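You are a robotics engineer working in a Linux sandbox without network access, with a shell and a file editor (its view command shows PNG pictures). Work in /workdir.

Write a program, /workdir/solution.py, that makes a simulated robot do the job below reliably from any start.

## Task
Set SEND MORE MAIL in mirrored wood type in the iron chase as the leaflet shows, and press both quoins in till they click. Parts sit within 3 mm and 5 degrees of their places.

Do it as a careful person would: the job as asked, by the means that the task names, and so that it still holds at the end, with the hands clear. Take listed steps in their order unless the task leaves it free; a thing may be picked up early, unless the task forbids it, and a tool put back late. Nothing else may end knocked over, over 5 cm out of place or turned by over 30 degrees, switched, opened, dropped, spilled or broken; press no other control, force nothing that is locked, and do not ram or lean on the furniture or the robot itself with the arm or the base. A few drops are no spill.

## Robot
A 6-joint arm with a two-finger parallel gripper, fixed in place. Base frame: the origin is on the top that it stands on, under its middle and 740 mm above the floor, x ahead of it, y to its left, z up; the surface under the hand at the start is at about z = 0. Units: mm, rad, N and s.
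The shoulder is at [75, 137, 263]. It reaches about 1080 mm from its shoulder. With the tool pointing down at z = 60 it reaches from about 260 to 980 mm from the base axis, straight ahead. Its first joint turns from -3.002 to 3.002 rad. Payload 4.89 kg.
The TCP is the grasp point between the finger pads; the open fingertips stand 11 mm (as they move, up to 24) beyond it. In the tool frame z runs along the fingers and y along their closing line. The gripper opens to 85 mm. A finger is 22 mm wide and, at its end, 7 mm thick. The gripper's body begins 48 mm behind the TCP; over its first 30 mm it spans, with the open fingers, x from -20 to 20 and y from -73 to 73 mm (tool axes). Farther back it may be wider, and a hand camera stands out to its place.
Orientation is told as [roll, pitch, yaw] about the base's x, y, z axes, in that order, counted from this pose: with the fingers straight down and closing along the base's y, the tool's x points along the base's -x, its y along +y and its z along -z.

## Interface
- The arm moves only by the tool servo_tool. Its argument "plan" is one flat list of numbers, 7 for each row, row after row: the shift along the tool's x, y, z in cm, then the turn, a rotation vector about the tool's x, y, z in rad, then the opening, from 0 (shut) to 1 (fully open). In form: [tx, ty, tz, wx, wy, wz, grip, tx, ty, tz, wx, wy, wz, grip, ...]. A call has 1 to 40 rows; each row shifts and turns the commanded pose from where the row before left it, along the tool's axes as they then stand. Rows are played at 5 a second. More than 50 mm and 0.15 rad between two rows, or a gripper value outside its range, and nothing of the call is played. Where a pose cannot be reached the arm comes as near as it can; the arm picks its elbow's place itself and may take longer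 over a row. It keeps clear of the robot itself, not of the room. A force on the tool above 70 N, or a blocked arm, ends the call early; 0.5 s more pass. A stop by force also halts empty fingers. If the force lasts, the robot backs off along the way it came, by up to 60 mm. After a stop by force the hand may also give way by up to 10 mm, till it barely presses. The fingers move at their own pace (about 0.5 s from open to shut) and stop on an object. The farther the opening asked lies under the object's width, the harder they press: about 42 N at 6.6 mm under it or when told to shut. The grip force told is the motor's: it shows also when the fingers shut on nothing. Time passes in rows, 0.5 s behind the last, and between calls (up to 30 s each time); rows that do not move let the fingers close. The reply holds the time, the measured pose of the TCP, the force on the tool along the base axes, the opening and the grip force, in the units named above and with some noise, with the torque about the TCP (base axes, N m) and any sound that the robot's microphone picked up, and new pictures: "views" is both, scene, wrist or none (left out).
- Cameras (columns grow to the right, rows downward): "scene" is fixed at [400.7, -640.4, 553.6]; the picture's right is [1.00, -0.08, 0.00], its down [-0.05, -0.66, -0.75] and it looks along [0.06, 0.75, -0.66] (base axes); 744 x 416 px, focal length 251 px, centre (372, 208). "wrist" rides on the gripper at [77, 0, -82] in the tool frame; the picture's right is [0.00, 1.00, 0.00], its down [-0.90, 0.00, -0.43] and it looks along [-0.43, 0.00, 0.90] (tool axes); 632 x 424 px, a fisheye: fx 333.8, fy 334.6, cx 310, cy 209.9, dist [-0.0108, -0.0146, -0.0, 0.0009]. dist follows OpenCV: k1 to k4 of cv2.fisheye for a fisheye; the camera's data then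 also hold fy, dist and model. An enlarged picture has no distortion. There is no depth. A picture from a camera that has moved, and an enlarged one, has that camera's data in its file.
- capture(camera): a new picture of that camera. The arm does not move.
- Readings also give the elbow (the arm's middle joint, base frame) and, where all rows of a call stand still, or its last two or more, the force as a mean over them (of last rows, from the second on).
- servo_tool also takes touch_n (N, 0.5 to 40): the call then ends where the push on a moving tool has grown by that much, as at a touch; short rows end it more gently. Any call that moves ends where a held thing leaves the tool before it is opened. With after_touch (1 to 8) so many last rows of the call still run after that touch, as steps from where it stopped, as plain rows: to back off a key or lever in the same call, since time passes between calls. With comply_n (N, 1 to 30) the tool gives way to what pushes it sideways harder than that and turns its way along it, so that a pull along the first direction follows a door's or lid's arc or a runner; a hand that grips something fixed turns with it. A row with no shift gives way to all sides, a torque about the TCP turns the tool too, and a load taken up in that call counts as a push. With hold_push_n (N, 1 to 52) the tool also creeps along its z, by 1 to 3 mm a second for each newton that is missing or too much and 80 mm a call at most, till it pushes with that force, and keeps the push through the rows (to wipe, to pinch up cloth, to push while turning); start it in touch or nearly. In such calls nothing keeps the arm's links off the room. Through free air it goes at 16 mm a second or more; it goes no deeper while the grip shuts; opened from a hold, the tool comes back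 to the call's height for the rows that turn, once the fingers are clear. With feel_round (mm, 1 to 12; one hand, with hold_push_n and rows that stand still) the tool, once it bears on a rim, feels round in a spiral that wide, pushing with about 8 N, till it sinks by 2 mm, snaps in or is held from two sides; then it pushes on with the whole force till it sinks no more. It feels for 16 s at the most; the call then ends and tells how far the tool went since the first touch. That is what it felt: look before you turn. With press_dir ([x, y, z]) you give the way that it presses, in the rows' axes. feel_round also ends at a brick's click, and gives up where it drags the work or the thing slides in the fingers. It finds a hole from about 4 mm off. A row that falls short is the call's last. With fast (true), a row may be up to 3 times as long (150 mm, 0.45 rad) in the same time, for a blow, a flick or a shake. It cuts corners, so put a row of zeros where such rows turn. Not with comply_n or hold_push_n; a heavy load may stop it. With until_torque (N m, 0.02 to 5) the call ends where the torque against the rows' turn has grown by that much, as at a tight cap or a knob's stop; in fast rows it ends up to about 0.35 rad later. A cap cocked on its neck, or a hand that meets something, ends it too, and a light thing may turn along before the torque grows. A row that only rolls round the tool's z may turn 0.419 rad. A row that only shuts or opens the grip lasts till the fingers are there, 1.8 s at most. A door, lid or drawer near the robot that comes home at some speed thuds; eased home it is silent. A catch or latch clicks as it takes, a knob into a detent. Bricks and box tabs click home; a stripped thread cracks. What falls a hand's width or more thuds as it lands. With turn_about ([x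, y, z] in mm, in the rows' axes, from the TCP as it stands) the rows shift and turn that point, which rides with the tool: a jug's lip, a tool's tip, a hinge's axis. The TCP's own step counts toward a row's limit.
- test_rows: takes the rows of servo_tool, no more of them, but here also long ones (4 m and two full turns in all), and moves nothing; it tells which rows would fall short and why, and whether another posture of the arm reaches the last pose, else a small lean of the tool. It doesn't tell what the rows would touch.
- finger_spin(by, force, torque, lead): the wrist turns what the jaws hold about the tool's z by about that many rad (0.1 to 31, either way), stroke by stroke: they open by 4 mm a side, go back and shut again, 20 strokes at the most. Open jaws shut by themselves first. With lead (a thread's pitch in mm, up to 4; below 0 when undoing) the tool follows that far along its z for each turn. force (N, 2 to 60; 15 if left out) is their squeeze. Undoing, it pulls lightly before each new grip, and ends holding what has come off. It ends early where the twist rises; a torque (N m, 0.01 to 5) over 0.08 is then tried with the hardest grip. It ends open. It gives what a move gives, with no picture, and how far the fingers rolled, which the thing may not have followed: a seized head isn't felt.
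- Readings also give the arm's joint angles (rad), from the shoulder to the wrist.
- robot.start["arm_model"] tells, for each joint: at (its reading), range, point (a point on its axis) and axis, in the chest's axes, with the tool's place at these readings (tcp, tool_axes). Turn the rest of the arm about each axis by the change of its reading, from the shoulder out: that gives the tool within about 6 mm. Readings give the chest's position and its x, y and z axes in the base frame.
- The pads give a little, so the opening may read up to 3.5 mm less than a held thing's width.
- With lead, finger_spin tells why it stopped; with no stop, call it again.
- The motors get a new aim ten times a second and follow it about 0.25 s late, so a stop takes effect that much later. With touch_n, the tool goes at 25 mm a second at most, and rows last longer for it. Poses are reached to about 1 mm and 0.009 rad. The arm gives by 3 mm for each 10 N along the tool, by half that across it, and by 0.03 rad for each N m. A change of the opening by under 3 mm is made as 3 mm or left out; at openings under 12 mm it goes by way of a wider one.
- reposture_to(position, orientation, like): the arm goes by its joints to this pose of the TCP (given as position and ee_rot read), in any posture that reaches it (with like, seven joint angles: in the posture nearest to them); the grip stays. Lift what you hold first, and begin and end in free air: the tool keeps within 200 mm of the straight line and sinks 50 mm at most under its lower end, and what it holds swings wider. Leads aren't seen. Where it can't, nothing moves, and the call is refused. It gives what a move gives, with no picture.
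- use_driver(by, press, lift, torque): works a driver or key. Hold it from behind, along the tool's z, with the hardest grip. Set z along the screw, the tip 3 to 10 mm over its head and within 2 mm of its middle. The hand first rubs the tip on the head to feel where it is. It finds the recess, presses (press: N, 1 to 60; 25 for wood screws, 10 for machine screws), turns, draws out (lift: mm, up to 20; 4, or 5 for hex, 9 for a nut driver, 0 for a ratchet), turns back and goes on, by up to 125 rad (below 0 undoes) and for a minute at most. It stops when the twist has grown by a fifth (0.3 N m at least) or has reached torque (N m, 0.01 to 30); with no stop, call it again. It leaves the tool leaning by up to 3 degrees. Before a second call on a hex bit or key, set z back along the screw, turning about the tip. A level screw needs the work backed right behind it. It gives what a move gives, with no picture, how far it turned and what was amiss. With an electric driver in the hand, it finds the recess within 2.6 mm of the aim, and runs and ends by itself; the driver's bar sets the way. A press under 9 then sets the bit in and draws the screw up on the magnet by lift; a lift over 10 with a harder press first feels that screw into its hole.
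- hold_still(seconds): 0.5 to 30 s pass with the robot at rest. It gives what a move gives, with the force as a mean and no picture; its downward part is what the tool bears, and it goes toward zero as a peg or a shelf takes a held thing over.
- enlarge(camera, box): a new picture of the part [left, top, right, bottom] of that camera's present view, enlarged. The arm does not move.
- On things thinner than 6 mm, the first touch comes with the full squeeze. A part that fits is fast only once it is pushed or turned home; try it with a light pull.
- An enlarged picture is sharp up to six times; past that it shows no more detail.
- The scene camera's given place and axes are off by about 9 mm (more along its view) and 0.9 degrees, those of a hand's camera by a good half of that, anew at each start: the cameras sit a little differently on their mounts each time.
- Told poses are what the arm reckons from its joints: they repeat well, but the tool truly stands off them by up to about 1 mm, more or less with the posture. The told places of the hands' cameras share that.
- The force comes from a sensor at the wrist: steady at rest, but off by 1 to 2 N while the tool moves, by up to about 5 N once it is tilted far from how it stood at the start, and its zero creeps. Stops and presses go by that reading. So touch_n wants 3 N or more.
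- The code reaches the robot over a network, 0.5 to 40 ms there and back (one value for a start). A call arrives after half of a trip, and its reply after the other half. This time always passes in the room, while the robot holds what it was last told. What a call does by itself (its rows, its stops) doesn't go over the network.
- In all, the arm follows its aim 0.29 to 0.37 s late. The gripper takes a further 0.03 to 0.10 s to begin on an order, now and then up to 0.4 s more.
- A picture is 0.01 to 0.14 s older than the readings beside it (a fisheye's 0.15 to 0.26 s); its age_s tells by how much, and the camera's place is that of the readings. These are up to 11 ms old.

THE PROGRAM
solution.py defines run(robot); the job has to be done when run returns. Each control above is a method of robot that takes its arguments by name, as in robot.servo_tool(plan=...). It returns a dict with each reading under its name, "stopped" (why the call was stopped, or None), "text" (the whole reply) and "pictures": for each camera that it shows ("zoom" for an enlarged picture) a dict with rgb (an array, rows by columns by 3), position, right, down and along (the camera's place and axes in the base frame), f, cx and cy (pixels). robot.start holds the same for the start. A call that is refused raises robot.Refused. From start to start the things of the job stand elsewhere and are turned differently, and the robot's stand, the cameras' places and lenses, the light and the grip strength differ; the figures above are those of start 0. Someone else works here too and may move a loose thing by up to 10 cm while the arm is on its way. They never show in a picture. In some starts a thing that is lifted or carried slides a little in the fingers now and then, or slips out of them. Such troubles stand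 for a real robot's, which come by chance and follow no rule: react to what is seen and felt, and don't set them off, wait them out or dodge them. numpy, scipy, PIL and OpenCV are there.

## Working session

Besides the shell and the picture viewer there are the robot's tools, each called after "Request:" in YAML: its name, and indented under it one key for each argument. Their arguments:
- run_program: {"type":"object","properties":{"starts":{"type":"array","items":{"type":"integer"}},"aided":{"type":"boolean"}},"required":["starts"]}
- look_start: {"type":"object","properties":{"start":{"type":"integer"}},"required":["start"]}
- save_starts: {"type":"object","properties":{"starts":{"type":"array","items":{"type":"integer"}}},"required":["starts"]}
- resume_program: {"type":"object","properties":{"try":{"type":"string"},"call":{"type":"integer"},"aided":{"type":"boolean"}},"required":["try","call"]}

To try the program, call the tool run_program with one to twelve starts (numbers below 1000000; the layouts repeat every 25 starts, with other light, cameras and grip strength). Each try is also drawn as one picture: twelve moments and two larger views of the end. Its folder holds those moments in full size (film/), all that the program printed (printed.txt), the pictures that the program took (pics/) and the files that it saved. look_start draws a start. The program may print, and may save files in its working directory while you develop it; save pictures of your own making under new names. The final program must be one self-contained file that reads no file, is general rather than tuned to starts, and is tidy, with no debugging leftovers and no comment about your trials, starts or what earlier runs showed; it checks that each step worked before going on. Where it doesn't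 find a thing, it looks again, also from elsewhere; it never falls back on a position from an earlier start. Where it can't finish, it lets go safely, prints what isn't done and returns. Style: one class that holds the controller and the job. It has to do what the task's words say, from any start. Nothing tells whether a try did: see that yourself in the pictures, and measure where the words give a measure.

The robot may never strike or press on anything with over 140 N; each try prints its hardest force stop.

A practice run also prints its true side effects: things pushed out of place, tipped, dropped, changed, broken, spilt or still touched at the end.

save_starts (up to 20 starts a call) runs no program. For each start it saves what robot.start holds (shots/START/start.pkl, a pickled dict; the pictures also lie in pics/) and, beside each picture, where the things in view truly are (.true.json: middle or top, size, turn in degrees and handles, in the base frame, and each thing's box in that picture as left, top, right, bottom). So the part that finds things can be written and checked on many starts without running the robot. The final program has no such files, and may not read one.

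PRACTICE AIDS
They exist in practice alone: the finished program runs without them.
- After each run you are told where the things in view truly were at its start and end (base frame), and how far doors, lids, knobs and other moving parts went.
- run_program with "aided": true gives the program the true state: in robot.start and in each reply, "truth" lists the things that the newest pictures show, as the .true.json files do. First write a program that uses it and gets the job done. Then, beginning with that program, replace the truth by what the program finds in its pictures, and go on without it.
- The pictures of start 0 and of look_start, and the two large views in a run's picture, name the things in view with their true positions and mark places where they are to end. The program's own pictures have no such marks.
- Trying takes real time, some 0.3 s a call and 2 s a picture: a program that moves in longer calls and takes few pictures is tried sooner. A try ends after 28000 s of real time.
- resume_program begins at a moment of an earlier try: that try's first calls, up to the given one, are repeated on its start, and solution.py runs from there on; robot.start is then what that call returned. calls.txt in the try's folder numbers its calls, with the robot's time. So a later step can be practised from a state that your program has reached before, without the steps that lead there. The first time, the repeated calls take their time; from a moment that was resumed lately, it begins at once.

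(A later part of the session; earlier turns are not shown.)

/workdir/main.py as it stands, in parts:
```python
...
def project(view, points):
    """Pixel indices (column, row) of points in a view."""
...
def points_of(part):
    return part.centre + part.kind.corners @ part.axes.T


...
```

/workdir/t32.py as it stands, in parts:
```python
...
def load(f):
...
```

```bash
cd /workdir && cat src/25_parts.py; cat t33.py 2>/dev/null | head -40; ls runs/060_start70/*.pkl | tail -30
```

```text
def describe(name):
    """A kind of part: its blocks (middle, half size, material) about the middle of its body, and its face."""
    face, upper = [], None
    if name in LETTERS:
        width, outlines = LETTERS[name]
        body, material = (width, TYPE_LENGTH, TYPE_BODY), "wood"
        upper = (width - 3, TYPE_LENGTH - 3, TYPE_FACE), "ink"
        face = [np.array(outline.split(), float).reshape(-1, 2) / 2 for outline in outlines.split(",")]
    elif name in BLANKS:
        body, material = BLANKS[name]
    else:
        body, material, upper = QUOIN_BODY, "steel", (QUOIN_KEY, "brass")
    half = np.array(body) / 2
    blocks = [(np.zeros(3), half, material)]
    if upper:
        blocks.append((UP * (half[2] + upper[0][2] / 2), np.array(upper[0]) / 2, upper[1]))
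    alike = [np.eye(3)] + [spin(PI)] * (name not in LETTERS or name in "NOI")
    if name in BLANKS:
        alike += [turn([1, 0, 0], PI), turn([0, 1, 0], PI)]
    points = np.concatenate([middle + corners(size) for middle, size, _ in blocks])
    along = np.eye(3)[half.argmax()]
    rings = [corners(half * (1 - along)) + t * half * along for t in np.linspace(-0.8, 0.8, int(half.max() / 6))]
    outline = np.unique(np.concatenate([points] + rings), axis=0)
    return Record(name=name, half=half, blocks=blocks, face=face, alike=alike, corners=points, outline=outline,
                  radius=np.linalg.norm(points, axis=1).max())


KINDS = {name: describe(name) for name in [*LETTERS, *BLANKS, "quoin"]}

# The ways to lie on a level top: upright, on either long side, on either end, and face down.
RESTS = [np.eye(3), turn([1, 0, 0], PI / 2), turn([1, 0, 0], -PI / 2), turn([0, 1, 0], PI / 2),
         turn([0, 1, 0], -PI / 2), turn([1, 0, 0], PI)]


def lay_out():
    """The slots of the forme in the leaflet's order: the kind of part, and its middle in the chase's frame."""
    slots, top = [], INNER[1]

    def add(name, x, y):
        slots.append(Record(number=len(slots), kind=KINDS[name], centre=np.array([x, y, BED + KINDS[name].half[2]])))

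    for names in (LINES[0], ["reglet"], LINES[1], ["reglet"], LINES[2]):
        right = INNER[0]
        for name in names:
            add(name, right - KINDS[name].half[0], top - KINDS[name].half[1])
            right -= 2 * KINDS[name].half[0]
        top -= 2 * KINDS[names[0]].half[1]
    add("side strip", (right - INNER[0]) / 2, INNER[1] - KINDS["side strip"].half[1])
    add("foot strip", 0.0, top - KINDS["foot strip"].half[1])
    top -= 2 * KINDS["foot strip"].half[1]
    for sign in (1, -1):
        add("quoin", sign * INNER[0] / 2, (top - INNER[1]) / 2)
    return slots


SLOTS = lay_out()
LINE_ENDS = (3, 8, 14)


def flips_needed(kind, up, depth=3):
    """How many quarter turns in the hand bring a part upright, given its axis that points up."""
    if any((alike @ up)[2] > 0.9 for alike in kind.alike):
        return 0
    if depth == 0:
        return 9
    closings = [axis for axis, half in zip(np.eye(3), kind.half) if abs(axis @ up) < 0.5 and half < 30]
    return 1 + min(flips_needed(kind, sign * np.cross(axis, up), depth - 1) for axis in closings for sign in (1, -1))


def usual_rests(kind):
    return {"reglet": RESTS[1:2], "quoin": RESTS[:2]}.get(kind.name, RESTS[:1])


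def all_rests(kind):
    """The ways to lie that look different."""
    numbers = {"side strip": (0, 1), "foot strip": (0, 3), "reglet": (0, 1, 3), "spacer": (0, 1, 3),
               "quoin": (0, 1, 3, 5)}
    return [RESTS[k] for k in numbers.get(kind.name, range(6))]


def resting(kind, axes, place, floor):
    """A part that lies above a place on a level floor."""
    return Record(kind=kind, axes=axes, centre=np.r_[place[:2], floor - (kind.corners @ axes[2]).min()])


def moved(part, shift=0.0, rotation=None):
    return Record(**{**vars(part), "centre": part.centre + shift,
                     "axes": part.axes if rotation is None else rotation @ part.axes})


def levelled(axes):
    """The nearest axes of which one stands upright."""
    up = axes[:, np.abs(axes[2]).argmax()]
    up = up * np.sign(up[2])
    return turn(unit(np.cross(up, UP)), np.arccos(min(up[2], 1.0))) @ axes


def in_hand(part, grip):
    """A part's pose in the frame of the tool that grips it."""
    return Record(kind=part.kind, centre=(part.centre - grip.position) @ grip.axes, axes=grip.axes.T @ grip.part_axes)


def setting_way(kind):
    """How a part is held to be set: the axis that the fingers close along, its width there, the place of
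    the fingertips in its frame, and how far short of its slot it is let down."""
    half = kind.half
    clear_of_neighbour = min(0.0, half[0] - PAD_HALF_WIDTH - 2)
    closing, tips, short = {"reglet": (1, (0, 0, 4), 20), "spacer": (1, (clear_of_neighbour, 0, 4), 18.5),
                            "side strip": (0, (0, -27, 10.5), 10), "foot strip": (1, (0, 0, 11), 12),
                            "quoin": (1, (0, 0, 17), 0)}.get(kind.name, (1, (clear_of_neighbour, 0, 11.5), 14))
    width = QUOIN_KEY[1] if kind.name == "quoin" else 2 * half[closing]
    return Record(closing=closing, width=width, tips=np.array(tips, float) - half[2] * UP, short=short)


def points_of(part):
    return part.centre + part.kind.corners @ part.axes.T


def outline_of(part):
    return part.centre + part.kind.outline @ part.axes.T


def is_askew(part):
    return getattr(part, "askew", False)


def is_bare(kind, axes):
    """Whether a part shows no colour from above: a quoin that lies on its key."""
    return kind.name == "quoin" and axes[2, 2] < -0.9


def boxes_of(part):
    return [(part.centre + part.axes @ middle, part.axes, half) for middle, half, _ in part.kind.blocks]


def tint_of(rgb):
    red, green, blue = np.moveaxis(np.log(rgb + 4), -1, 0)
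    return np.stack([red - green, green - blue, green], axis=-1)


def table_tint(view, expected):
    """The tint that the table has in this view's light."""
    tints = tint_of(cv2.blur(view.rgb, (5, 5))[::5, ::5][view.free[::5, ::5]])
    off = tints - expected
    near = (np.abs(off) < [0.08, 0.09, 1.0]).all(axis=1) & (off[:, 1] - off[:, 0] > -0.07)
    return np.median(tints[near], axis=0) if near.mean() > 0.1 else expected


def make_canvas(view, centre, size, step, axes=None):
    """A view laid onto a plane, with how well each point of it matches each material, from -1 to 1."""
    axes = np.eye(3) if axes is None else axes
    span = (np.arange(int(size / step)) - int(size / step) // 2) * step
    rgb, seen = rectify(view, centre + span[:, None] * axes[:, 0] + span[:, None, None] * axes[:, 1])
    tints = tint_of(cv2.GaussianBlur(rgb, (0, 0), 0.8)) - view.tint.astype(np.float32)
    distances = np.stack([np.min([(tints - np.float32(tint)) ** 2 @ np.float32([1, 0.6, 0.004]) for tint in samples], 0)
                          for samples in TINTS.values()]) ** 0.5
    nearest, second = np.partition(distances, 1, axis=0)[:2]
    margins = np.clip((np.where(distances == nearest, second, nearest) - distances) / 0.03, -1, 1)
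    matches = dict(zip(TINTS, margins))
    matches["coloured"] = np.clip((distances[:2].min(axis=0) - distances[2:].min(axis=0)) / 0.03, -1, 1)
    dark = matches["dark"]
    matches["ink"] = np.where(np.maximum(dark, matches["grey"]) > 0, dark.clip(0.4), dark)
    matches["ink"] = np.maximum(matches["ink"], matches["red"].clip(max=0.7))    # the wood reddens a face's walls
    warm = np.max([matches[name] for name in ("wood", "pale", "brass", "dark")], axis=0)
    matches["steel"] = np.maximum(matches["grey"], np.minimum(warm, 0.1))       # bright metal mirrors what is near
    matches["brass"] = np.maximum(matches["brass"], np.minimum(warm, 0.0))
    matches["wood"] = np.maximum(matches["wood"], np.minimum(matches["pale"], 0.0))
    return Record(eye=view.position, corner=centre + span[0] * (axes[:, 0] + axes[:, 1]), axes=axes, step=step,
                  seen=seen, matches={name: (match * seen).astype(np.float32) for name, match in matches.items()})


def on_canvas(canvas, points):
    """Where points appear on a canvas, as (column, row)."""
    eye, local = (canvas.eye - canvas.corner) @ canvas.axes, (points - canvas.corner) @ canvas.axes
    return (eye[:2] + (local[:, :2] - eye[:2]) * (eye[2] / (eye[2] - local[:, 2:]))) / canvas.step


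def paint(canvas, part, tops_only=False):
    """How a part would look on a canvas: a layer for each of its blocks, and the place of their first pixel."""
    kind = part.kind
    outline = on_canvas(canvas, points_of(part))
    first = np.floor(outline.min(axis=0)).astype(int) - 1
    layers = np.zeros((*np.ceil(outline.max(axis=0) - first + 2).astype(int).clip(1, 2000)[::-1], 2), np.uint8)
    eye = (canvas.eye - part.centre) @ part.axes

    def fixed(points):
        return np.rint((on_canvas(canvas, part.centre + points @ part.axes.T) - first) * 16).astype(np.int32)

    for k in sorted(range(len(kind.blocks)), reverse=bool(eye[2] < kind.half[2])):
        middle, half, material = kind.blocks[k]
        points, colour = middle + corners(half), 255.0 * np.eye(2)[k]
        top = points[(points - middle) @ part.axes[2] > 0]
        if k and kind.face and eye[2] > 0.3 * np.linalg.norm(eye):
            for rise, shade in ((-1, (128, 128)), (0, (128, 128)), (1, colour)):      # its walls may look like either
                loops = [fixed(np.c_[loop, np.full(len(loop), middle[2] + rise * half[2])]) for loop in kind.face]
                cv2.fillPoly(layers, loops, shade, cv2.LINE_AA, 4)
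            continue
        if not tops_only:
            faint = 0.06 if material == "steel" else 1.0
            cv2.fillConvexPoly(layers, cv2.convexHull(fixed(points)), faint * colour, cv2.LINE_AA, 4)
        if tops_only or material == "steel":
            cv2.fillConvexPoly(layers, cv2.convexHull(fixed(top)), colour, cv2.LINE_AA, 4)
    return layers.astype(np.float32) / 255, first


def cut_out(image, first, shape):
    """The piece of an image that begins at (column, row), with zeros where it overhangs."""
    shift = np.float32([[1, 0, -first[0]], [0, 1, -first[1]]])
    return cv2.warpAffine(image, shift, shape[1::-1], flags=cv2.INTER_NEAREST)


def silhouette(canvas, points, margin):
    """The places of a canvas that a thing with these corners covers, with a margin round it."""
    mask = np.zeros(canvas.seen.shape, np.uint8)
    hull = cv2.convexHull(np.rint(np.clip(on_canvas(canvas, points), -5000, 5000)).astype(np.int32))
    cv2.fillConvexPoly(mask, hull, 1)
    cv2.polylines(mask, [hull], True, 1, 1 + int(2 * margin / canvas.step))
    return mask > 0


def blobs_of(canvas, mask):
    """The middles and half sizes of the patches of a mask that have about the size of parts."""
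    mask = cv2.morphologyEx(mask.astype(np.uint8), cv2.MORPH_OPEN, np.ones((int(5 / canvas.step),) * 2))
    blobs = cv2.connectedComponentsWithStats(mask)[2][1:]
    blobs = blobs[(blobs[:, 4] * canvas.step ** 2 > 70) & (blobs[:, 4] * canvas.step ** 2 < 9000)]
    firsts, sizes = (np.c_[blobs[:, k:k + 2], np.zeros(len(blobs))] * canvas.step for k in (0, 2))
    return list(zip(canvas.corner + firsts + sizes / 2, sizes / 2))


def erase(canvas, part):
    """Takes out of a canvas what a known part accounts for."""
    layers, first = paint(canvas, part)
    explained = np.zeros(canvas.seen.shape, bool)
    for k, (_, _, material) in enumerate(part.kind.blocks):
        layer = cv2.dilate(cut_out(np.ascontiguousarray(layers[..., k]), -first, canvas.seen.shape), np.ones((7, 7)))
        explained |= (layer > 0.1) & (canvas.matches[material] > -0.2)
    for match in canvas.matches.values():
        match[explained] = -0.2


def agreement(canvas, part, tops_only=False):
    """The area on which a canvas bears a part out less that on which it does not, and the part's whole area."""
    layers, first = paint(canvas, part, tops_only)
    score = sum(float(np.sum(layers[..., k] * cut_out(canvas.matches[material], first, layers.shape)))
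                for k, (_, _, material) in enumerate(part.kind.blocks))
    return score * canvas.step ** 2, float(layers.sum()) * canvas.step ** 2


def seen_area(canvas, part):
    layers, first = paint(canvas, part)
    seen = cut_out(canvas.seen.astype(np.float32), first, layers.shape)
    return float(np.sum(layers.sum(axis=-1) * seen)) * canvas.step ** 2


def is_fragment(canvas, part):
    """Whether what looks like a part is a piece of something bigger."""
    sides = [half * axis for axis, half in zip(part.axes.T, part.kind.half) if abs(axis[2]) < 0.7]
    shifted = [agreement(canvas, moved(part, share * side))[0] for side in sides for share in (-0.6, 0.6)]
    return max(shifted) > 0.88 * agreement(canvas, part)[0]


def rated(canvases, part, tops_only=False):
    """A part with its score on some canvases, and the share of the best possible score that this is."""
    score, area = np.sum([agreement(canvas, part, tops_only) for canvas in canvases], axis=0)
    return Record(**{**vars(part), "score": score, "quality": score / max(area, 1.0)})


def is_there(part):
    """Whether a part that was rated in the forme is borne out."""
    return part.quality > (0.45 if part.kind.face else 0.2)


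def best_of(parts):
    return max(filter(None, parts), key=lambda part: part.score, default=None)


def refine(canvases, part, shifts, pivots, reach=1.6, tops_only=False):
    """The best pose near a part's, shifting it along some directions and turning it about others."""
    part = rated(canvases, part, tops_only)
    for step in reach / 2.0 ** np.arange(int(np.log2(reach / 0.1)) + 1):
        changes = [(s * step * shift, None) for shift in shifts for s in (1, -1)]
        levers = [np.linalg.norm(np.cross(part.kind.corners, pivot @ part.axes), axis=1).max() for pivot in pivots]
        changes += [(0.0, turn(pivot, s * step / lever)) for pivot, lever in zip(pivots, levers) for s in (1, -1)]
        for _ in range(6):
            before = part
            for change in changes:
                part = best_of([part, rated(canvases, moved(part, *change), tops_only)])
            if part is before:
                break
    return part


def refine_lying(canvas, part, reach=1.6, tops_only=False):
    level = levelled(part.axes).T[np.argsort(np.abs(part.axes[2]))[:2]]
    return refine([canvas], part, level, [UP], reach, tops_only)


def reread(canvas, letter):
    """The upright letter, either way round, that matches a canvas best in the place of a like one."""
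    kinds = [kind for kind in KINDS.values() if kind.face and abs(kind.half[0] - letter.kind.half[0]) < 3]
    return best_of(refine_lying(canvas, Record(kind=kind, centre=letter.centre, axes=spin(angle) @ letter.axes))
                   for kind in kinds for angle in (0, PI)[:3 - len(kind.alike)])


def fit_freely(canvases, place, kind, floor):
    """The pose, level or not, that explains canvases seen from several sides best; or None."""
    guesses = [identify(canvas, place, 22.0, height, [kind], lambda _: [rest])
               for canvas, height, rest in product(canvases, (floor, floor + 12), all_rests(kind))]
    guesses = sorted((rated(canvases, guess) for guess in guesses if guess), key=lambda guess: -guess.score)
    distinct = []
    for guess in guesses:
        if all(np.trace(guess.axes.T @ other.axes) < 2.9 for other in distinct):
            distinct.append(guess)
    found = best_of(refine(canvases, guess, np.eye(3), guess.axes.T, 6.4) for guess in distinct[:8])
    if found is None:
        return None
    found = refine(canvases, found, found.axes.T, found.axes.T, 3.2)
    lying = best_of(refine(canvases, resting(kind, levelled(guess.axes), guess.centre, floor), np.eye(3)[:2], [UP])
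                    for guess in [found] + distinct[:3])
    as_good = lying.score > (0.7 if lying.quality > found.quality - 0.05 else 0.94) * found.score
    return lying if as_good else Record(**vars(found), askew=True)


def identify(canvas, place, reach, floor, kinds, rests):
    """The part that best explains a level canvas within reach of a place, or None."""
    shrink = max(1, round(1.5 / canvas.step))
    coarse = Record(**{**vars(canvas), "step": canvas.step * shrink,
                       "corner": canvas.corner + (shrink - 1) / 2 * canvas.step * np.array([1, 1, 0])})
    matches = {name: cv2.resize(match, None, fx=1 / shrink, fy=1 / shrink, interpolation=cv2.INTER_AREA)
               for name, match in canvas.matches.items()}
    margin, found = int(reach / coarse.step) + 1, []
    near = np.rint(on_canvas(coarse, place[None])[0]).astype(int) - margin - 6
    amounts = {name: cut_out(match.clip(0), near, (2 * margin + 12,) * 2).sum() * coarse.step ** 2
               for name, match in matches.items()}
    for kind in kinds:
        for rest in rests(kind):
            if amounts["brass" if kind.name == "quoin" and not is_bare(kind, rest) else kind.blocks[0][2]] < 12:
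                continue
            trials = []
            full_turn = not any(np.allclose(spin(PI) @ rest, rest @ alike) for alike in kind.alike)
            for yaw in np.arange(0, PI * (1 + full_turn), 4.0 / kind.radius):
                part = resting(kind, spin(yaw) @ rest, place, floor)
                layers, first = paint(coarse, part)
                shape = tuple(np.add(layers.shape, 2 * margin))
                scores = sum(cv2.matchTemplate(cut_out(matches[material], first - margin, shape),
                                               np.ascontiguousarray(layers[..., k]), cv2.TM_CCORR)
                             for k, (_, _, material) in enumerate(kind.blocks))
                _, score, _, (column, row) = cv2.minMaxLoc(scores)
                nearer = 1 - (part.centre[2] - canvas.corner[2]) / (canvas.eye[2] - canvas.corner[2])
                trials.append((score, moved(part, np.r_[column - margin, row - margin, 0] * coarse.step * nearer)))
            found.append(max(trials, key=lambda trial: trial[0]))
    finalists = [refine_lying(canvas, part) for _, part in sorted(found, key=lambda trial: -trial[0])[:4]]
    finalists += [refine_lying(canvas, moved(part, rotation=spin(PI))) for part in finalists[:2] if part.kind.face]
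    return best_of(finalists)


# collect candidates for all study dumps with truth; cache in data/study.pkl
from t32 import *
import re, os
from multiprocessing import Pool
def cases():
    out = []
    for log in sorted(glob.glob('runs/0[34]*/log.txt')):
        n = 0
        for l in open(log):
            m = re.match(r'\[(\d+)\] STUDY (.*?) at .*TRUE (.*?) \[(.*?)\] yaw (\S+) tilt (\S+) size', l)
            if m and os.path.exists(f := f'{os.path.dirname(log)}/d{int(m[1]):04d}_study.pkl'):
                name = m[2]; tn = m[3]
                ok = tn.startswith('letter ' + name.lower()) if len(name) == 1 else name[:4] in tn or (name == 'spacer' and 'blank' in tn)
                n += 1
                if ok and not ('043_start25' in f and int(m[1]) > 570) and not ('042_start28' in f and int(m[1]) > 730): out.append((f, np.array(m[4].split(), float), float(m[6])))
    return out
def work(case):
    f, c, tilt = case; res = {}
    d, cs, place, kind, floor = load(f)
    for variant in (0, 1):
        if variant:
            if kind.blocks[0][2] != 'pale': res[1] = res[0]; break
            for k in cs: k.matches['pale'] = np.maximum(k.matches['pale'], np.minimum(k.matches['wood'], 0.0))
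        guesses = [identify(canvas, place, 22.0, height, [kind], lambda _: [rest]) for canvas, height, rest in product(cs, (floor, floor + 12), all_rests(kind))]
        guesses = sorted((rated(cs, guess) for guess in guesses if guess), key=lambda guess: -guess.score)
        distinct = []
        for guess in guesses:
            if all(np.trace(guess.axes.T @ other.axes) < 2.9 for other in distinct): distinct.append(guess)
        found = best_of(refine(cs, guess, np.eye(3), guess.axes.T, 6.4) for guess in distinct[:8])
        found = refine(cs, found, found.axes.T, found.axes.T, 3.2)
        lying = [refine(cs, resting(kind, levelled(g.axes), g.centre, floor), np.eye(3)[:2], [UP]) for g in [found] + distinct[:3]]
        res[variant] = found, lying
    return f, c, tilt, d['chase'], floor, res
if __name__ == '__main__':
    cs = cases(); print(len(cs), flush=True)
    with Pool(2) as p: pickle.dump(p.map(work, cs, 1), open('data/study.pkl', 'wb'))
runs/060_start70/d1204_study.pkl
runs/060_start70/d1246_study.pkl
runs/060_start70/d1285_study.pkl
runs/060_start70/d1300_study.pkl
runs/060_start70/d1338_lose.pkl
runs/060_start70/d1341_insp.pkl
runs/060_start70/d1362_study.pkl
runs/060_start70/d1392_study.pkl
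runs/060_start70/d1426_study.pkl
runs/060_start70/d1437_study.pkl
runs/060_start70/state_end.pkl
runs/060_start70/state_s00.pkl
runs/060_start70/state_s01.pkl
runs/060_start70/state_s02.pkl
runs/060_start70/state_s03.pkl
runs/060_start70/state_s04.pkl
runs/060_start70/state_s05.pkl
runs/060_start70/state_s06.pkl
runs/060_start70/state_s07.pkl
runs/060_start70/state_s08.pkl
runs/060_start70/state_s09.pkl
runs/060_start70/state_s10.pkl
runs/060_start70/state_s11.pkl
runs/060_start70/state_s12.pkl
runs/060_start70/state_s13.pkl
runs/060_start70/state_s14.pkl
runs/060_start70/state_s15.pkl
runs/060_start70/state_s16.pkl
runs/060_start70/state_s17.pkl
runs/060_start70/state_s18.pkl
```

```bash
cd /workdir && cat t32.py | head -30; cat > t50.py <<'E'
import sys,pickle,cv2,numpy as np
import main
from main import *
import __main__
class U(pickle.Unpickler):
    def find_class(s,m,n):
        return getattr(main,n) if hasattr(main,n) and m not in('numpy','builtins') and not m.startswith('numpy') else super().find_class(m,n)
def ld(f): return U(open(f,'rb')).load()
def full(v):
    v=dict(v); sh=v.pop('shape'); v['free']=np.unpackbits(v['free'])[:sh[0]*sh[1]].reshape(sh).astype(bool); v['rgb']=v['rgb'].astype(np.float32); return Record(**v)
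if __name__=='__main__':
    rows=[]
    for n in (811,975,1392):
        d=ld(f'runs/060_start70/d{n:04d}_study.pkl'); ims=[]
        for v in d['views']:
            v=full(v); im=(255*(v.rgb/255)**0.6).astype(np.uint8)[...,::-1].copy()
            for p,c in((d['guess'],(0,255,0)),(d['part'],(0,0,255))):
                for q in project(v,points_of(p)): cv2.circle(im,tuple(int(x) for x in q),4,c,-1)
            ims.append(cv2.resize(im,(330,330))); print(n,v.position.round())
        while len(ims)<4: ims.append(0*ims[0])
        rows.append(np.hstack(ims)); print(d['guess'].centre,d['part'].centre,d['part'].score)
    cv2.imwrite('v/a.png',np.vstack(rows))
E
python t50.py
```

```text
from st import *
import glob
def load(f):
    d = pickle.load(open(f,'rb')); g = d['guess']; place = np.r_[g.centre[:2], d['table'] + 14]; kind = KINDS[g.kind.name]
    cs = [make_canvas(fat(v), place, 2*kind.radius+90, FINE_STEP) for v in d['views']]
    for c in cs:
        for p in d['known']:
            p.kind = KINDS[p.kind.name]
            if np.linalg.norm(p.centre - place) < p.kind.radius + kind.radius + 60:
                q = refine_lying(c, p, 0.8)
                if q.score > 0.4 * seen_area(c, q): erase(c, q)
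    fl = d['table'] + BED * (np.abs(((place - d['chase'].centre) @ d['chase'].axes)[:2]) < OUTER).all()
    return d, cs, place, kind, fl
if __name__ == '__main__':
  for f in sys.argv[1:]:
    d, cs, place, kind, floor = load(f)
    guesses = [identify(canvas, place, 22.0, height, [kind], lambda _: [rest]) for canvas, height, rest in product(cs, (floor, floor + 12), all_rests(kind))]
    guesses = sorted((rated(cs, guess) for guess in guesses if guess), key=lambda guess: -guess.score)
    distinct = []
    for guess in guesses:
        if all(np.trace(guess.axes.T @ other.axes) < 2.9 for other in distinct): distinct.append(guess)
    print(f)
    for g in distinct[:6]:
        a = refine(cs, g, np.eye(3), g.axes.T, 6.4); b = refine(cs, resting(kind, g.axes, g.centre, floor), np.eye(3)[:2], [UP], 3.2)
        print('  ', g.axes[2].round(1), round(g.score), '| free', a.axes[2].round(2)*100, round(a.centre[2],1), round(a.score), round(a.quality,2), '| lying', round(b.score), round(b.quality,2))
811 [ 274. -137.  205.]
811 [ 199. -153.  232.]
811 [ 147. -243.  215.]
811 [ 140. -174.  232.]
[ 168.26525169 -155.26304847    9.        ] [ 140.91611477 -167.64693798   85.        ] 4194.31081665039
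975 [ 276. -136.  206.]
975 [ 158. -159.  234.]
975 [ 139. -236.  217.]
975 [ 157. -158.  234.]
[ 169.75768191 -155.06624468    9.        ] [ 141.06146316 -174.90379094  100.34796728] 5475.998588867187
1392 [ 274. -137.  205.]
1392 [ 200. -152.  232.]
1392 [ 147. -244.  215.]
1392 [ 140. -174.  231.]
[ 168.40653493 -155.12152498    9.        ] [ 141.278517   -165.43842507   82.1       ] 4206.614829101562
```

View /workdir/v/a.png

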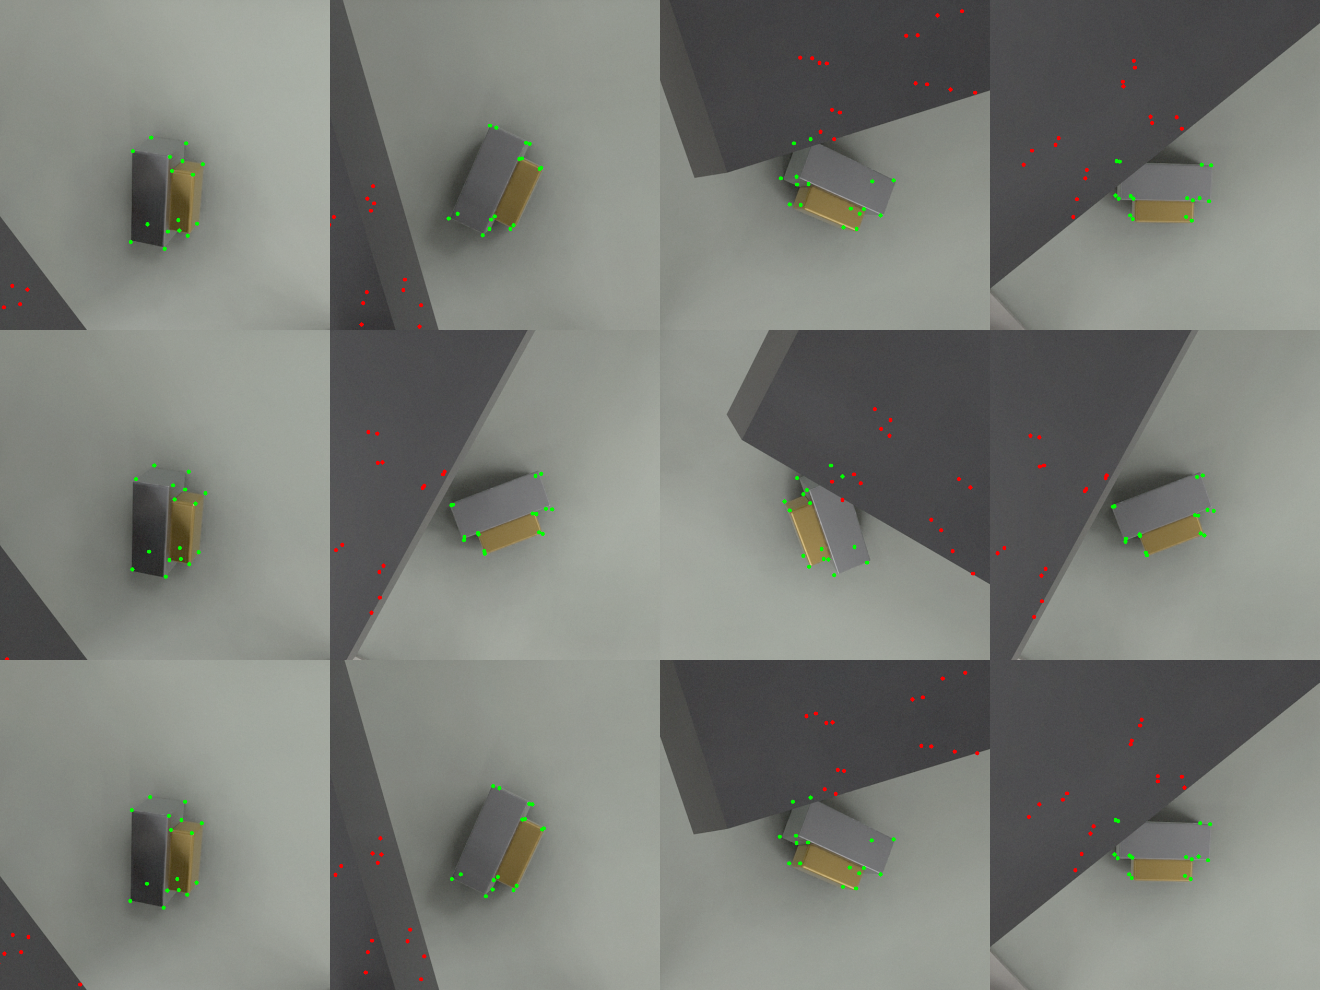

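```bash
cd /workdir && cat src/50_handle.py; ./lg.sh 060_start70 766 783 200
```

```text
    # ------------------------------------------------------------------ choosing grips

    def approachable(self, grips):
        """Those of the grips that the open hand can reach and lift from, the best first."""
        kept = []
        for opening in {grip.opening for grip in grips}:
            group = [grip for grip in grips if grip.opening == opening]
            positions, axes = stack([(grip.position, grip.axes) for grip in group])
            fingers = axes[..., 2]
            room = np.min([self.slack(positions + shift, axes, opening, laden=False) - needed for shift, needed in
                           ((0, 0), (-20 * fingers, 0), (-HOVER * fingers, 3), (LIFT * UP, 1))], axis=0)
            effort = np.abs(posture(positions, axes).angles[:, 3] - posture(self.position, self.axes).angles[3])
            kept += [(grip.cost + 0.03 * roll, grip) for grip, spare, roll in zip(group, room, effort) if spare >= 0]
        return [grip for _, grip in sorted(kept, key=lambda entry: entry[0])]

    def setting_grips(self, part):
        """The upright grips by which a part can go straight into the next slot for its kind."""
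        slot = min((slot for slot in SLOTS if slot.kind is part.kind), key=lambda slot: slot.number in self.forme)
        way, grips = setting_way(slot.kind), []
        for alike, sign, spare in product(part.kind.alike, (1, -1), (14, 7)):
            axes = part.axes @ alike
            if axes[2, 2] > 0.9:
                local = tool_axes(sign * np.eye(3)[1 - way.closing])
                offset = way.tips + tip_reach(way.width) * UP
                end = self.in_chase(*(slot.centre + offset + [0, -way.short, 26])), self.chase.axes @ local
                grips.append(Record(position=part.centre + axes @ offset, axes=axes @ local, width=way.width,
                                    opening=max(way.width, 2 * part.kind.half[way.closing]) + spare,
                                    part_axes=axes, cost=1 / spare, end=end, end_pitch=0.0))
        if not grips:
            return []
        ends = stack([grip.end for grip in grips])
        starts = stack([(grip.position, grip.axes) for grip in grips])
        room = np.minimum(self.slack(*ends, way.width + 6, laden=False, but=part),
                          30 + self.slack(ends[0] - 26 * UP, ends[1], 0.0, laden=False))
        for grip, roll in zip(grips, np.abs(posture(*ends).angles - posture(*starts).angles)[:, 3]):
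            grip.cost += 0.03 * roll
        return self.approachable([grip for grip, spare in zip(grips, room) if spare > 0])

    def shifting_grips(self, part, flip):
        """Grips by which a part can be laid down elsewhere, as it lies or a quarter turn nearer to upright."""
        kind, grips = part.kind, []
        level = levelled(part.axes)
        floor, top = np.sort(points_of(part)[:, 2])[[0, -1]]
        pad = np.array([(x, 0, -back) for x in np.linspace(-10, 10, 9) for back in np.arange(1.0, 30, 2.5)])
        pitches = np.radians([45, 55, 62, 38, -38] if flip else [0, 12, 25, 38, 50, 60, -15, -30])
        for closing, sign, pitch in product(range(4 - len(kind.blocks)), (1, -1), pitches):
            width = 2 * kind.half[closing]
            if abs(part.axes[2, closing]) > 0.5 or width > 60:
                continue
            side = unit(np.cross(UP, sign * part.axes[:, closing]))
            axes = tool_axes(side, pitch)
            end_pitch = pitch - flip * np.sign(pitch) * PI / 2 + turn_vector(level @ part.axes.T) @ axes[:, 1]
            up = part.axes.T @ axes @ tool_axes(side, end_pitch)[2]
            if flip and flips_needed(kind, up) >= flips_needed(kind, level[2]):
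                continue
            balls = np.concatenate(hand_balls(width))
            length = np.abs(side @ part.axes) @ kind.half
            heights = floor + TIP_CLEARANCE + PAD_HALF_WIDTH * abs(np.sin(pitch)) + np.array([0, 4, 8])
            if top - floor > 60 or is_askew(part):
                heights = np.r_[heights, part.centre[2] + np.array([-8, -3, 2, 10, 30])]
            for along, tip_height in product(np.linspace(-length, length, 9 if length > 30 else 13), heights):
                tip = np.r_[(part.centre + along * side)[:2], tip_height]
                touching = (tip + pad @ axes.T - part.centre) @ part.axes
                touching = touching[(np.abs(touching) < kind.half).all(axis=1)]
                position = tip - tip_reach(width) * axes[:, 2]
                clearance = ((position + balls[:, :3] @ axes.T - part.centre) @ part.axes @ up - balls[:, 3]).min()
                if len(touching) >= 5 and clearance > (kind.corners @ up).min() + TIP_CLEARANCE - 0.4:
                    cost = (6 / len(touching) + np.linalg.norm(touching.mean(axis=0)) / 50 + 0.6 * (pitch < 0)
                            + 0.8 * max(abs(pitch), abs(end_pitch)))
                    grips += [Record(position=position, axes=axes, width=width, opening=width + spare,
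                                     part_axes=part.axes, end_pitch=end_pitch, cost=cost + 3 / spare)
                              for spare in (14, 8)]
        return self.approachable(grips)

    def next_grips(self, part):
        """The grips that bring a part that lies level nearer to being set."""
        if flips_needed(part.kind, part.axes[2]):
            return self.shifting_grips(part, flip=True)
        return self.setting_grips(part)

    def landing(self, held, grip):
        """A hand pose that lays a held part on a free spot of the table from where it can go on, or None."""
        outline = cv2.convexHull(np.float32(self.spread + [self.chase.centre[:2]]))
        spots = level_grid(self.chase.centre, yaw_of(self.chase.axes), (1000, 700), 35).reshape(-1, 3)
        spots = spots[[cv2.pointPolygonTest(outline, (x, y), True) > 10 for x, y, _ in spots]]
        room = np.min([box_distance(spots, *box) for box in self.obstacles()] + [self.stand_distance(spots)]
                      + [np.linalg.norm(spots - place, axis=1) - 60 for place in self.shunned], axis=0)
        way = np.linalg.norm(spots - grip.position, axis=1) + np.linalg.norm(spots - self.chase.centre, axis=1)
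        cost = way / 6 + np.abs(np.linalg.norm(spots, axis=1) - 640) / 3 - 2 * room.clip(max=110)
        axes = np.array([tool_axes(heading(yaw), grip.end_pitch) for yaw in np.arange(16) * PI / 8])
        for spot in [spots[k] for k in np.argsort(cost) if room[k] > 35][:25]:
            lying = [resting(held.kind, levelled(tool @ held.axes), spot, self.table) for tool in axes]
            positions = np.array([part.centre for part in lying]) - axes @ held.centre
            spare = np.min([self.slack(positions + shift, axes, grip.width + 14, laden=False) - needed
                            for shift, needed in ((6 * UP, 5), (-HOVER * axes[..., 2], 8), (LIFT * UP, 8))], axis=0)
            angles = posture(positions, axes).angles
            effort = np.abs(angles - posture(grip.position, grip.axes).angles).sum(axis=1) + np.abs(angles[:, 2])
            for k in [k for k in np.argsort(effort) if spare[k] > 0][:5]:
                if self.clearance(outline_of(lying[k])) > 15 and self.next_grips(lying[k]):
                    return positions[k], axes[k]
        return None

    def clearance(self, points, but=None):
        """How near a set of points, or each of several sets, comes to anything on the table."""
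        distances = [box_distance(points, *box) for box in self.obstacles(but)] + [self.stand_distance(points)]
        return np.min(distances, axis=(0, -1))

    def choose_grip(self, part, shift=0.0, to_set=True):
        """The grip to take a part by, were it shifted, with the pose to lay it down in unless it can go
        straight into its slot. None if there is no such grip."""
        upright = not flips_needed(part.kind, levelled(part.axes)[2])
        loose, others = self.loose, [other for other in self.loose if other is not part]
        part = moved(part, shift)
        try:
            self.loose = others + [part]
            for grip in self.setting_grips(part)[:1] if to_set and upright and not is_askew(part) else []:
                return Record(**vars(grip), landing=None)
            for flip in (True, False)[upright:]:
                self.loose = others + [part]
                for grip in self.shifting_grips(part, flip)[:12:4]:
                    self.loose = others
                    landing = self.landing(in_hand(part, grip), grip)
                    if landing is not None:
                        return Record(**vars(grip), landing=landing)
            return None
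        finally:
            self.loose = loose

    # ------------------------------------------------------------------ handling parts

    def pick(self, part, grip):
        """Goes over a part, looks at it again, and lifts it. Returns whether the grip still suited it."""
        self.opening = grip.opening
        self.travel(grip.position - HOVER * grip.axes[:, 2], grip.axes)
        found = self.look_again(part)
        rotation = found.axes @ part.axes.T
        position, axes = found.centre + rotation @ (grip.position - part.centre), rotation @ grip.axes
        unchanged = found.kind is part.kind and np.linalg.norm(turn_vector(rotation)) < 0.3
        if not unchanged or self.slack(position[None], axes[None])[0] < -2:
            return False
        self.move(position - 27 * axes[:, 2], axes)
        if self.move(position, step=5.0, touch_n=5.0):
            self.lose(found, "or something beside it was in the way of the fingers")
        self.set_opening(max(grip.width - 9, 0.0))
        self.rest(2)
        self.forget(found)
        misfits = np.abs(2 * part.kind.half - self.reading["opening"])
        closing = np.abs(axes[:, 1] @ found.axes).argmax()
        if part.kind.name in BLANKS and misfits.min() < min(misfits[closing], 1.5):
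            self.set_opening(grip.opening)          # its sides look alike, but the fingers tell them apart
            rolled = turn(found.axes[:, 3 - closing - misfits.argmin()], PI / 2) @ found.axes
            self.note(resting(part.kind, rolled, found.centre, points_of(found)[:, 2].min()))
            return False
        if not -3.5 < self.reading["opening"] - grip.width < 1.5:
            self.set_opening(grip.opening)
            self.lose(found, "was not gripped properly")
        position, axes = self.measured()
        self.held = Record(kind=part.kind, centre=(found.centre - position) @ axes * [1, 0, 1],
                           axes=grip.axes.T @ grip.part_axes, opening=self.reading["opening"], grip=grip,
                           origin=(position, axes), baulked=False)
        self.move(self.position + LIFT * UP, step=15.0)
        self.check_held()
        self.attempts = self.searches = 0
        return True

    def held_part(self):
        """Where the held part is in the room."""
        position, axes = self.measured()
        return Record(kind=self.held.kind, centre=position + axes @ self.held.centre, axes=axes @ self.held.axes)

    def check_held(self):
        if self.held is not None and self.reading["opening"] < self.held.opening - 3:
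            part, self.held = self.held_part(), None
            self.lose(part, "slipped out of the fingers")

    def carry(self, position, axes):
        """Carries the held part to a pose, round the chase's foot rather than over what is set."""
        start, end = self.local(self.held_part().centre), self.local(position + axes @ self.held.centre)
        side, foot = OUTER + 30
        first, last = (np.r_[place[0].clip(-side, side), -foot, max(start[2], end[2])] for place in (start, end))
        edge = min((SLOTS[number].centre[1] for number in self.forme), default=np.inf) - 30

        def exposure(stops):
            x, y, _ = np.concatenate([np.linspace(a, b, int(np.linalg.norm(b - a) / 4))
                                      for a, b in zip([start, *stops], [*stops, end])]).T
            return np.sum(0.05 + ((np.abs(x) < OUTER[0] + 5) & (y > edge))) + 3 * len(stops)

        for stop in min(([], [first], [last], [first, last]), key=exposure):
            poses = [(self.in_chase(*stop) - turned @ self.held.centre, turned) for turned in (axes, self.axes)]
            self.travel_to_any([pose for pose, room in zip(poses, self.slack(*stack(poses))) if room > 4])
            self.check_held()
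        self.travel(position, axes)
        self.check_held()

    def release(self, spare):
        """Opens the fingers by a little. Returns the part, as it was held."""
        self.check_held()
        part, opening = self.held_part(), self.held.opening + spare
        self.held = None
        self.set_opening(opening)
        self.rest(2)
        return part

    def lay_down(self, position, axes):
        """Lays the held part on the table and draws the hand back.

        If it meets something too early in two places, it has slid in the fingers and stands on the table.
        """
        self.carry(position + LIFT * UP, axes)
        early = self.move(position + 9 * UP, step=5.0, touch_n=4.0)
        self.check_held()
        if early and not self.held.baulked:
            self.held.baulked = True
            self.shunned.append(self.held_part().centre * [1, 1, 0])
            raise RuntimeError(f"something was in the way of the {self.held.kind.name}")
        if not early:
            self.touch(-12 * UP)
        part = self.release(14)
        self.note(resting(part.kind, levelled(part.axes), part.centre, self.table))
        self.move(self.position - HOVER * self.axes[:, 2], step=15.0)
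        if early:
            self.lose(self.loose[-1], "has slid in the fingers")

    def fingertip_poses(self, part):
        """The poses in which the shut fingertips can lie on a part's top: where, and at what effort."""
        level = np.argsort(np.abs(part.axes[2]))
        normal = part.axes[:, level[2]] * np.sign(part.axes[2, level[2]])
        top = part.centre + normal * ((points_of(part) - part.centre) @ normal).max()
        reaches = [(k, share * (part.kind.half[k] - 4)) for k in level[:2] for share in (0.5, 1.0)]
        spots = np.array([0 * UP] + [sign * length * part.axes[:, k] for k, length in reaches for sign in (1, -1)])
        grid = np.array(list(product([bearing_of(top)], (0, 0.25, -0.25, -0.5, 0.5, 0.65, 0.8, 0.95, -0.75),
                                     (0, 0.3, -0.3, 0.6, -0.6, -0.95), np.linspace(-PI, PI, 9)[1:-1])))
        towards_chase = posture(top, tool_axes(self.chase.axes[:, 0])).angles[3]
        grid[:, 3] += (towards_chase + PI / 8) % (PI / 4) - PI / 8 if self.floor_at(top) > self.table else 0
        axes, fingers = axes_at(grid), hand_balls(0.0)[0]
        balls = fingers[:, :3] @ axes.transpose(0, 2, 1) - fingers[:, 3:] * UP
        lowest = balls[..., 2] < balls[..., 2].min(axis=1, keepdims=True) + 0.5
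        contacts = (balls * lowest[..., None]).sum(axis=1) / lowest.sum(axis=1, keepdims=True)
        effort = np.abs(grid[:, 1:3]) @ [5, 7] + 0.1 * np.abs(grid[:, 3] - posture(self.position, self.axes).angles[3])
        effort += 1.2 * (lowest.sum(axis=1) == 1)                       # a fingertip's corner slips off easily
        spot, turned = np.indices((len(spots), len(grid))).reshape(2, -1)
        positions, axes = top + spots[spot] - contacts[turned], axes[turned]
        room = np.minimum(*(self.slack(positions + shift, axes, 0.0, but=part) for shift in (UP, way_out(axes))))
        effort = effort[turned] + 0.1 * np.linalg.norm(spots[spot], axis=1) - 0.2 * room.clip(max=5)
        return Record(positions=positions[room > 0], axes=axes[room > 0], spots=spots[spot][room > 0],
                      effort=effort[room > 0])

    def dragging_pose(self, part, poses, shift):
        """The best of the fingertip poses for taking a part along by a shift, or None."""
        aside = np.linalg.norm(np.cross(poses.spots, unit(shift)), axis=1)
        chance = self.searches * self.random.random(len(aside))         # a pose that lost the part is not repeated
        order = np.argsort(poses.effort + 0.2 * aside + chance)[:120]
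        for group in np.split(order, [15]):
            if len(group):
                room = np.min([self.slack(poses.positions[group] + offset, poses.axes[group], 0.0, but=part)
                               for offset in (UP + shift / 2, UP + shift, way_out(poses.axes[group]) + shift)], axis=0)
                for best in group[room > 0]:
                    return poses.positions[best], poses.axes[best]
        return None

    def drag(self, pose, shift):
        """Rests the shut fingertips lightly on a part, and slides it along under them. Returns how far they went."""
        self.opening = 0.0
        self.travel(pose[0] + way_out(pose[1]), pose[1])
        if (self.move(pose[0] + 7 * UP, step=5.0, touch_n=3.0) or self.touch(-12 * UP)) not in (None, NO_ROOM):
            self.move(self.position - UP)
            self.move(self.position + shift, step=4.0, touch_n=6.0)
        shift = (self.position - pose[0]) * [1, 1, 0]
        self.move(self.position + 1.4 * way_out(self.axes))
        return shift

    def drag_free(self, part):
        """Slides a part that cannot be gripped where it lies to where it has more room, or is nearer."""
        shifts = np.concatenate([length * heading(yaw_of(self.chase.axes) + np.arange(16) * PI / 8)
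                                 for length in (12, 22, 40, 70, 110, 160)])
        outline = outline_of(part)
        outline[:, 2] = outline[:, 2].clip(min=outline[:, 2].min() + 4)
        room = self.clearance(outline + (np.linspace(0, 1, 21)[:, None, None] * shifts)[:, :, None], but=part)
        beyond = (np.abs(np.linalg.norm(part.centre + shifts, axis=1) - 620) - 200).clip(0)
        cost = np.linalg.norm(shifts, axis=1) / 5 + beyond / 6 - room[-1].clip(max=30)
        passable = [shifts[k] for k in np.argsort(cost) if room[1:, k].min() > min(room[0, k] - 0.5, 3)]
        poses = self.fingertip_poses(part)
        options = [(self.dragging_pose(part, poses, shift), shift) for shift in passable]
        options = [option for option in options if option[0] is not None]
        promising = next((option for option in options[:50]
                          if is_askew(part) or self.choose_grip(part, 0.85 * option[1])), None)
        if promising is None and self.make_way(part):
            return
        if not options:
            self.lose(part, "can be neither gripped nor slid")
        pose, shift = promising or options[self.random.integers(len(options))]
        part.studied, shift = False, self.drag(pose, shift)
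        self.forget(part)
        self.note(moved(part, shift))
        if is_askew(part):
            self.lose(self.loose[-1], "has to be looked at anew")
        self.look_again(self.loose[-1])

    def move_aside(self, part):
        grip = self.choose_grip(part, to_set=False)
        if grip is None:
            raise RuntimeError(f"the {part.kind.name} lies in the way of a leaflet stand")
        if self.pick(part, grip):
            self.lay_down(*grip.landing)

    def stand_shifts(self, part):
        """The least shifts of the stands, away from the robot or back, that let the arm get at a part."""
        base = posture(part.centre, TOOL_DOWN).angles[0]
        axes = axes_at(np.array(list(product([base], (0, 0.25, 0.45, 0.6, 0.75, 0.9), (-0.25, 0, 0.25), [0]))))
        centres, radii, works = arm_balls(part.centre - 15 * axes[..., 2], axes)
        away = -np.sign(self.local(SHOULDER)[0]) * self.chase.axes[:, 0]
        wanted, choices, costs = self.wariness + self.random.uniform(20, 35), [], []
        for stand in self.stands:
            shifts = [distance * away for distance in range(-380, 381, 20)
                      if dot(stand.home - stand.centre, away) - 15 < distance
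                      < STAND_RANGE - dot(stand.centre - self.chase.centre, away)]
            shifts = [0 * away] + [shift for shift in shifts if self.shoulder_room(moved(stand, shift)) > 10]
            room = np.array([np.minimum((stand_distance(centres - shift, stand) - radii).min(axis=1),
                                        stand_distance(part.centre - shift, stand) - 50) for shift in shifts])
            cost = np.linalg.norm(shifts, axis=1)[:, None] + 20 * (wanted - room).clip(0)
            choices.append(np.array(shifts)[cost.argmin(axis=0)])
            costs.append(cost.min(axis=0))
        best = np.argmin(np.sum(costs, axis=0) + 1e4 * ~works)
        return [shifts[best] for shifts in choices]

    def make_way(self, part):
        """Takes a step towards having the stands out of the arm's way to a part. Returns whether they were in it."""
        moves = [(stand, shift) for stand, shift in zip(self.stands, self.stand_shifts(part))
                 if shift.any() and self.stand_grips(stand, shift)]
        for stand, shift in moves:
            places = [moved(stand, share * shift) for share in (0.3, 0.6, 1.0)]
            self.shunned += [places[-1].centre + stand.axes @ [x, y, 0]
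                             for x in range(-210, 211, 70) for y in (30, 150)]
            for other in self.loose:
                gaps = [stand_distance(outline_of(other), place).min() for place in [stand] + places]
                if other is not part and min(gaps) < min(12, gaps[0] - 2):
                    self.move_aside(other)
                    return True
        for stand, shift in moves:
            self.slide_stand(stand, shift)
        return bool(moves)
 #766 t1216 rows6 [-21.8 -79.7 76.1] F [-0.1, -1.0, -0.3] op 16.1 0.0 
 #767 enlarge
[767] INSPECT quoin off [-1. -0. 0.] yaw 0.3 q 0.72
[767] FILL 18 quoin
[767] grip quoin at [314.3 184.3 9. ] up [0. 1. 0.] yaw -40.1 q 0.67 None 1.4s
[767] DRAG [316.1 178.5 37.3] [0. -12. 0.] [-43.5 -34.2 -45.3 43.7]
 #768 t1227 rows17 [323.4 156.3 62.4] F [-1.6, -1.9, -0.4] op 0.0 30.7 
 #769 t1229 rows6 T [316.3 178.7 44.6] F [-1.7, -1.9, -0.8] op 0.0 30.9 
 #770 t1230 rows6 T [316.1 178.4 37.2] F [-1.3, -2.1, -0.1] op 0.0 31.1 ['STOP6
 #771 t1231 rows1 [316.1 178.4 37.1] F [-2.1, -1.6, 4.4] op 0.0 30.5 
 #772 t1233 rows3 T [316.1 171.5 37.2] F [-0.7, -1.6, 0.4] op 0.0 30.7 ['STOP3
 #773 t1234 rows2 [325.7 141.8 70. ] F [-2.0, -2.0, -0.2] op 0.0 31.8 
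[773] note quoin at [314.4 177.3 9. ] up [0. 1. 0.] yaw -40.1 q 0.67
 #774 enlarge
[774] note quoin at [314.6 176.2 9. ] up [0. 1. 0.] yaw -40.1 q 0.43
[774] grip quoin at [314.6 176.2 9. ] up [0. 1. 0.] yaw -40.1 q 0.43 None 1.0s
[774] DRAG [306.7 175.3 42.7] [-8.5 -8.5 0. ] [-73.3 -28. -18.2 88. ]
 #775 t1242 rows21 [297.5 163.5 74.1] F [-1.0, -1.5, -0.7] op 0.0 30.6 
 #776 t1244 rows6 T [306.1 176.2 50.2] F [-1.0, -1.3, -1.1] op 0.0 31.2 
 #777 t1246 rows6 T [305.9 176.1 42.8] F [-0.4, -1.4, 0.3] op 0.0 31.5 ['STOP6
 #778 t1246 rows1 [305.9 176.1 42.8] F [-1.1, -1.1, 3.4] op 0.0 30.6 
 #779 t1248 rows3 T [297.9 167.1 41.7] F [-0.9, -1.8, -1.4] op 0.0 31.2 
 #780 t1249 rows2 [284.5 150.9 85.7] F [-0.4, -1.1, -1.7] op 0.0 30.9 
[780] note quoin at [305.9 168. 9. ] up [0. 1. 0.] yaw -40.1 q 0.43
 #781 enlarge
[781] TROUBLE the quoin is no longer where it was
 #782 t1250 rows3 [284.4 150.9 85.7] F [-0.4, -1.4, -1.4] op 0.0 30.7 
[782] FILL 18 quoin
 #783 t1256 rows27 [253.3 20.2 346.5] F [-0.1, -1.5, -0.8] op 85.3 0.1 
```

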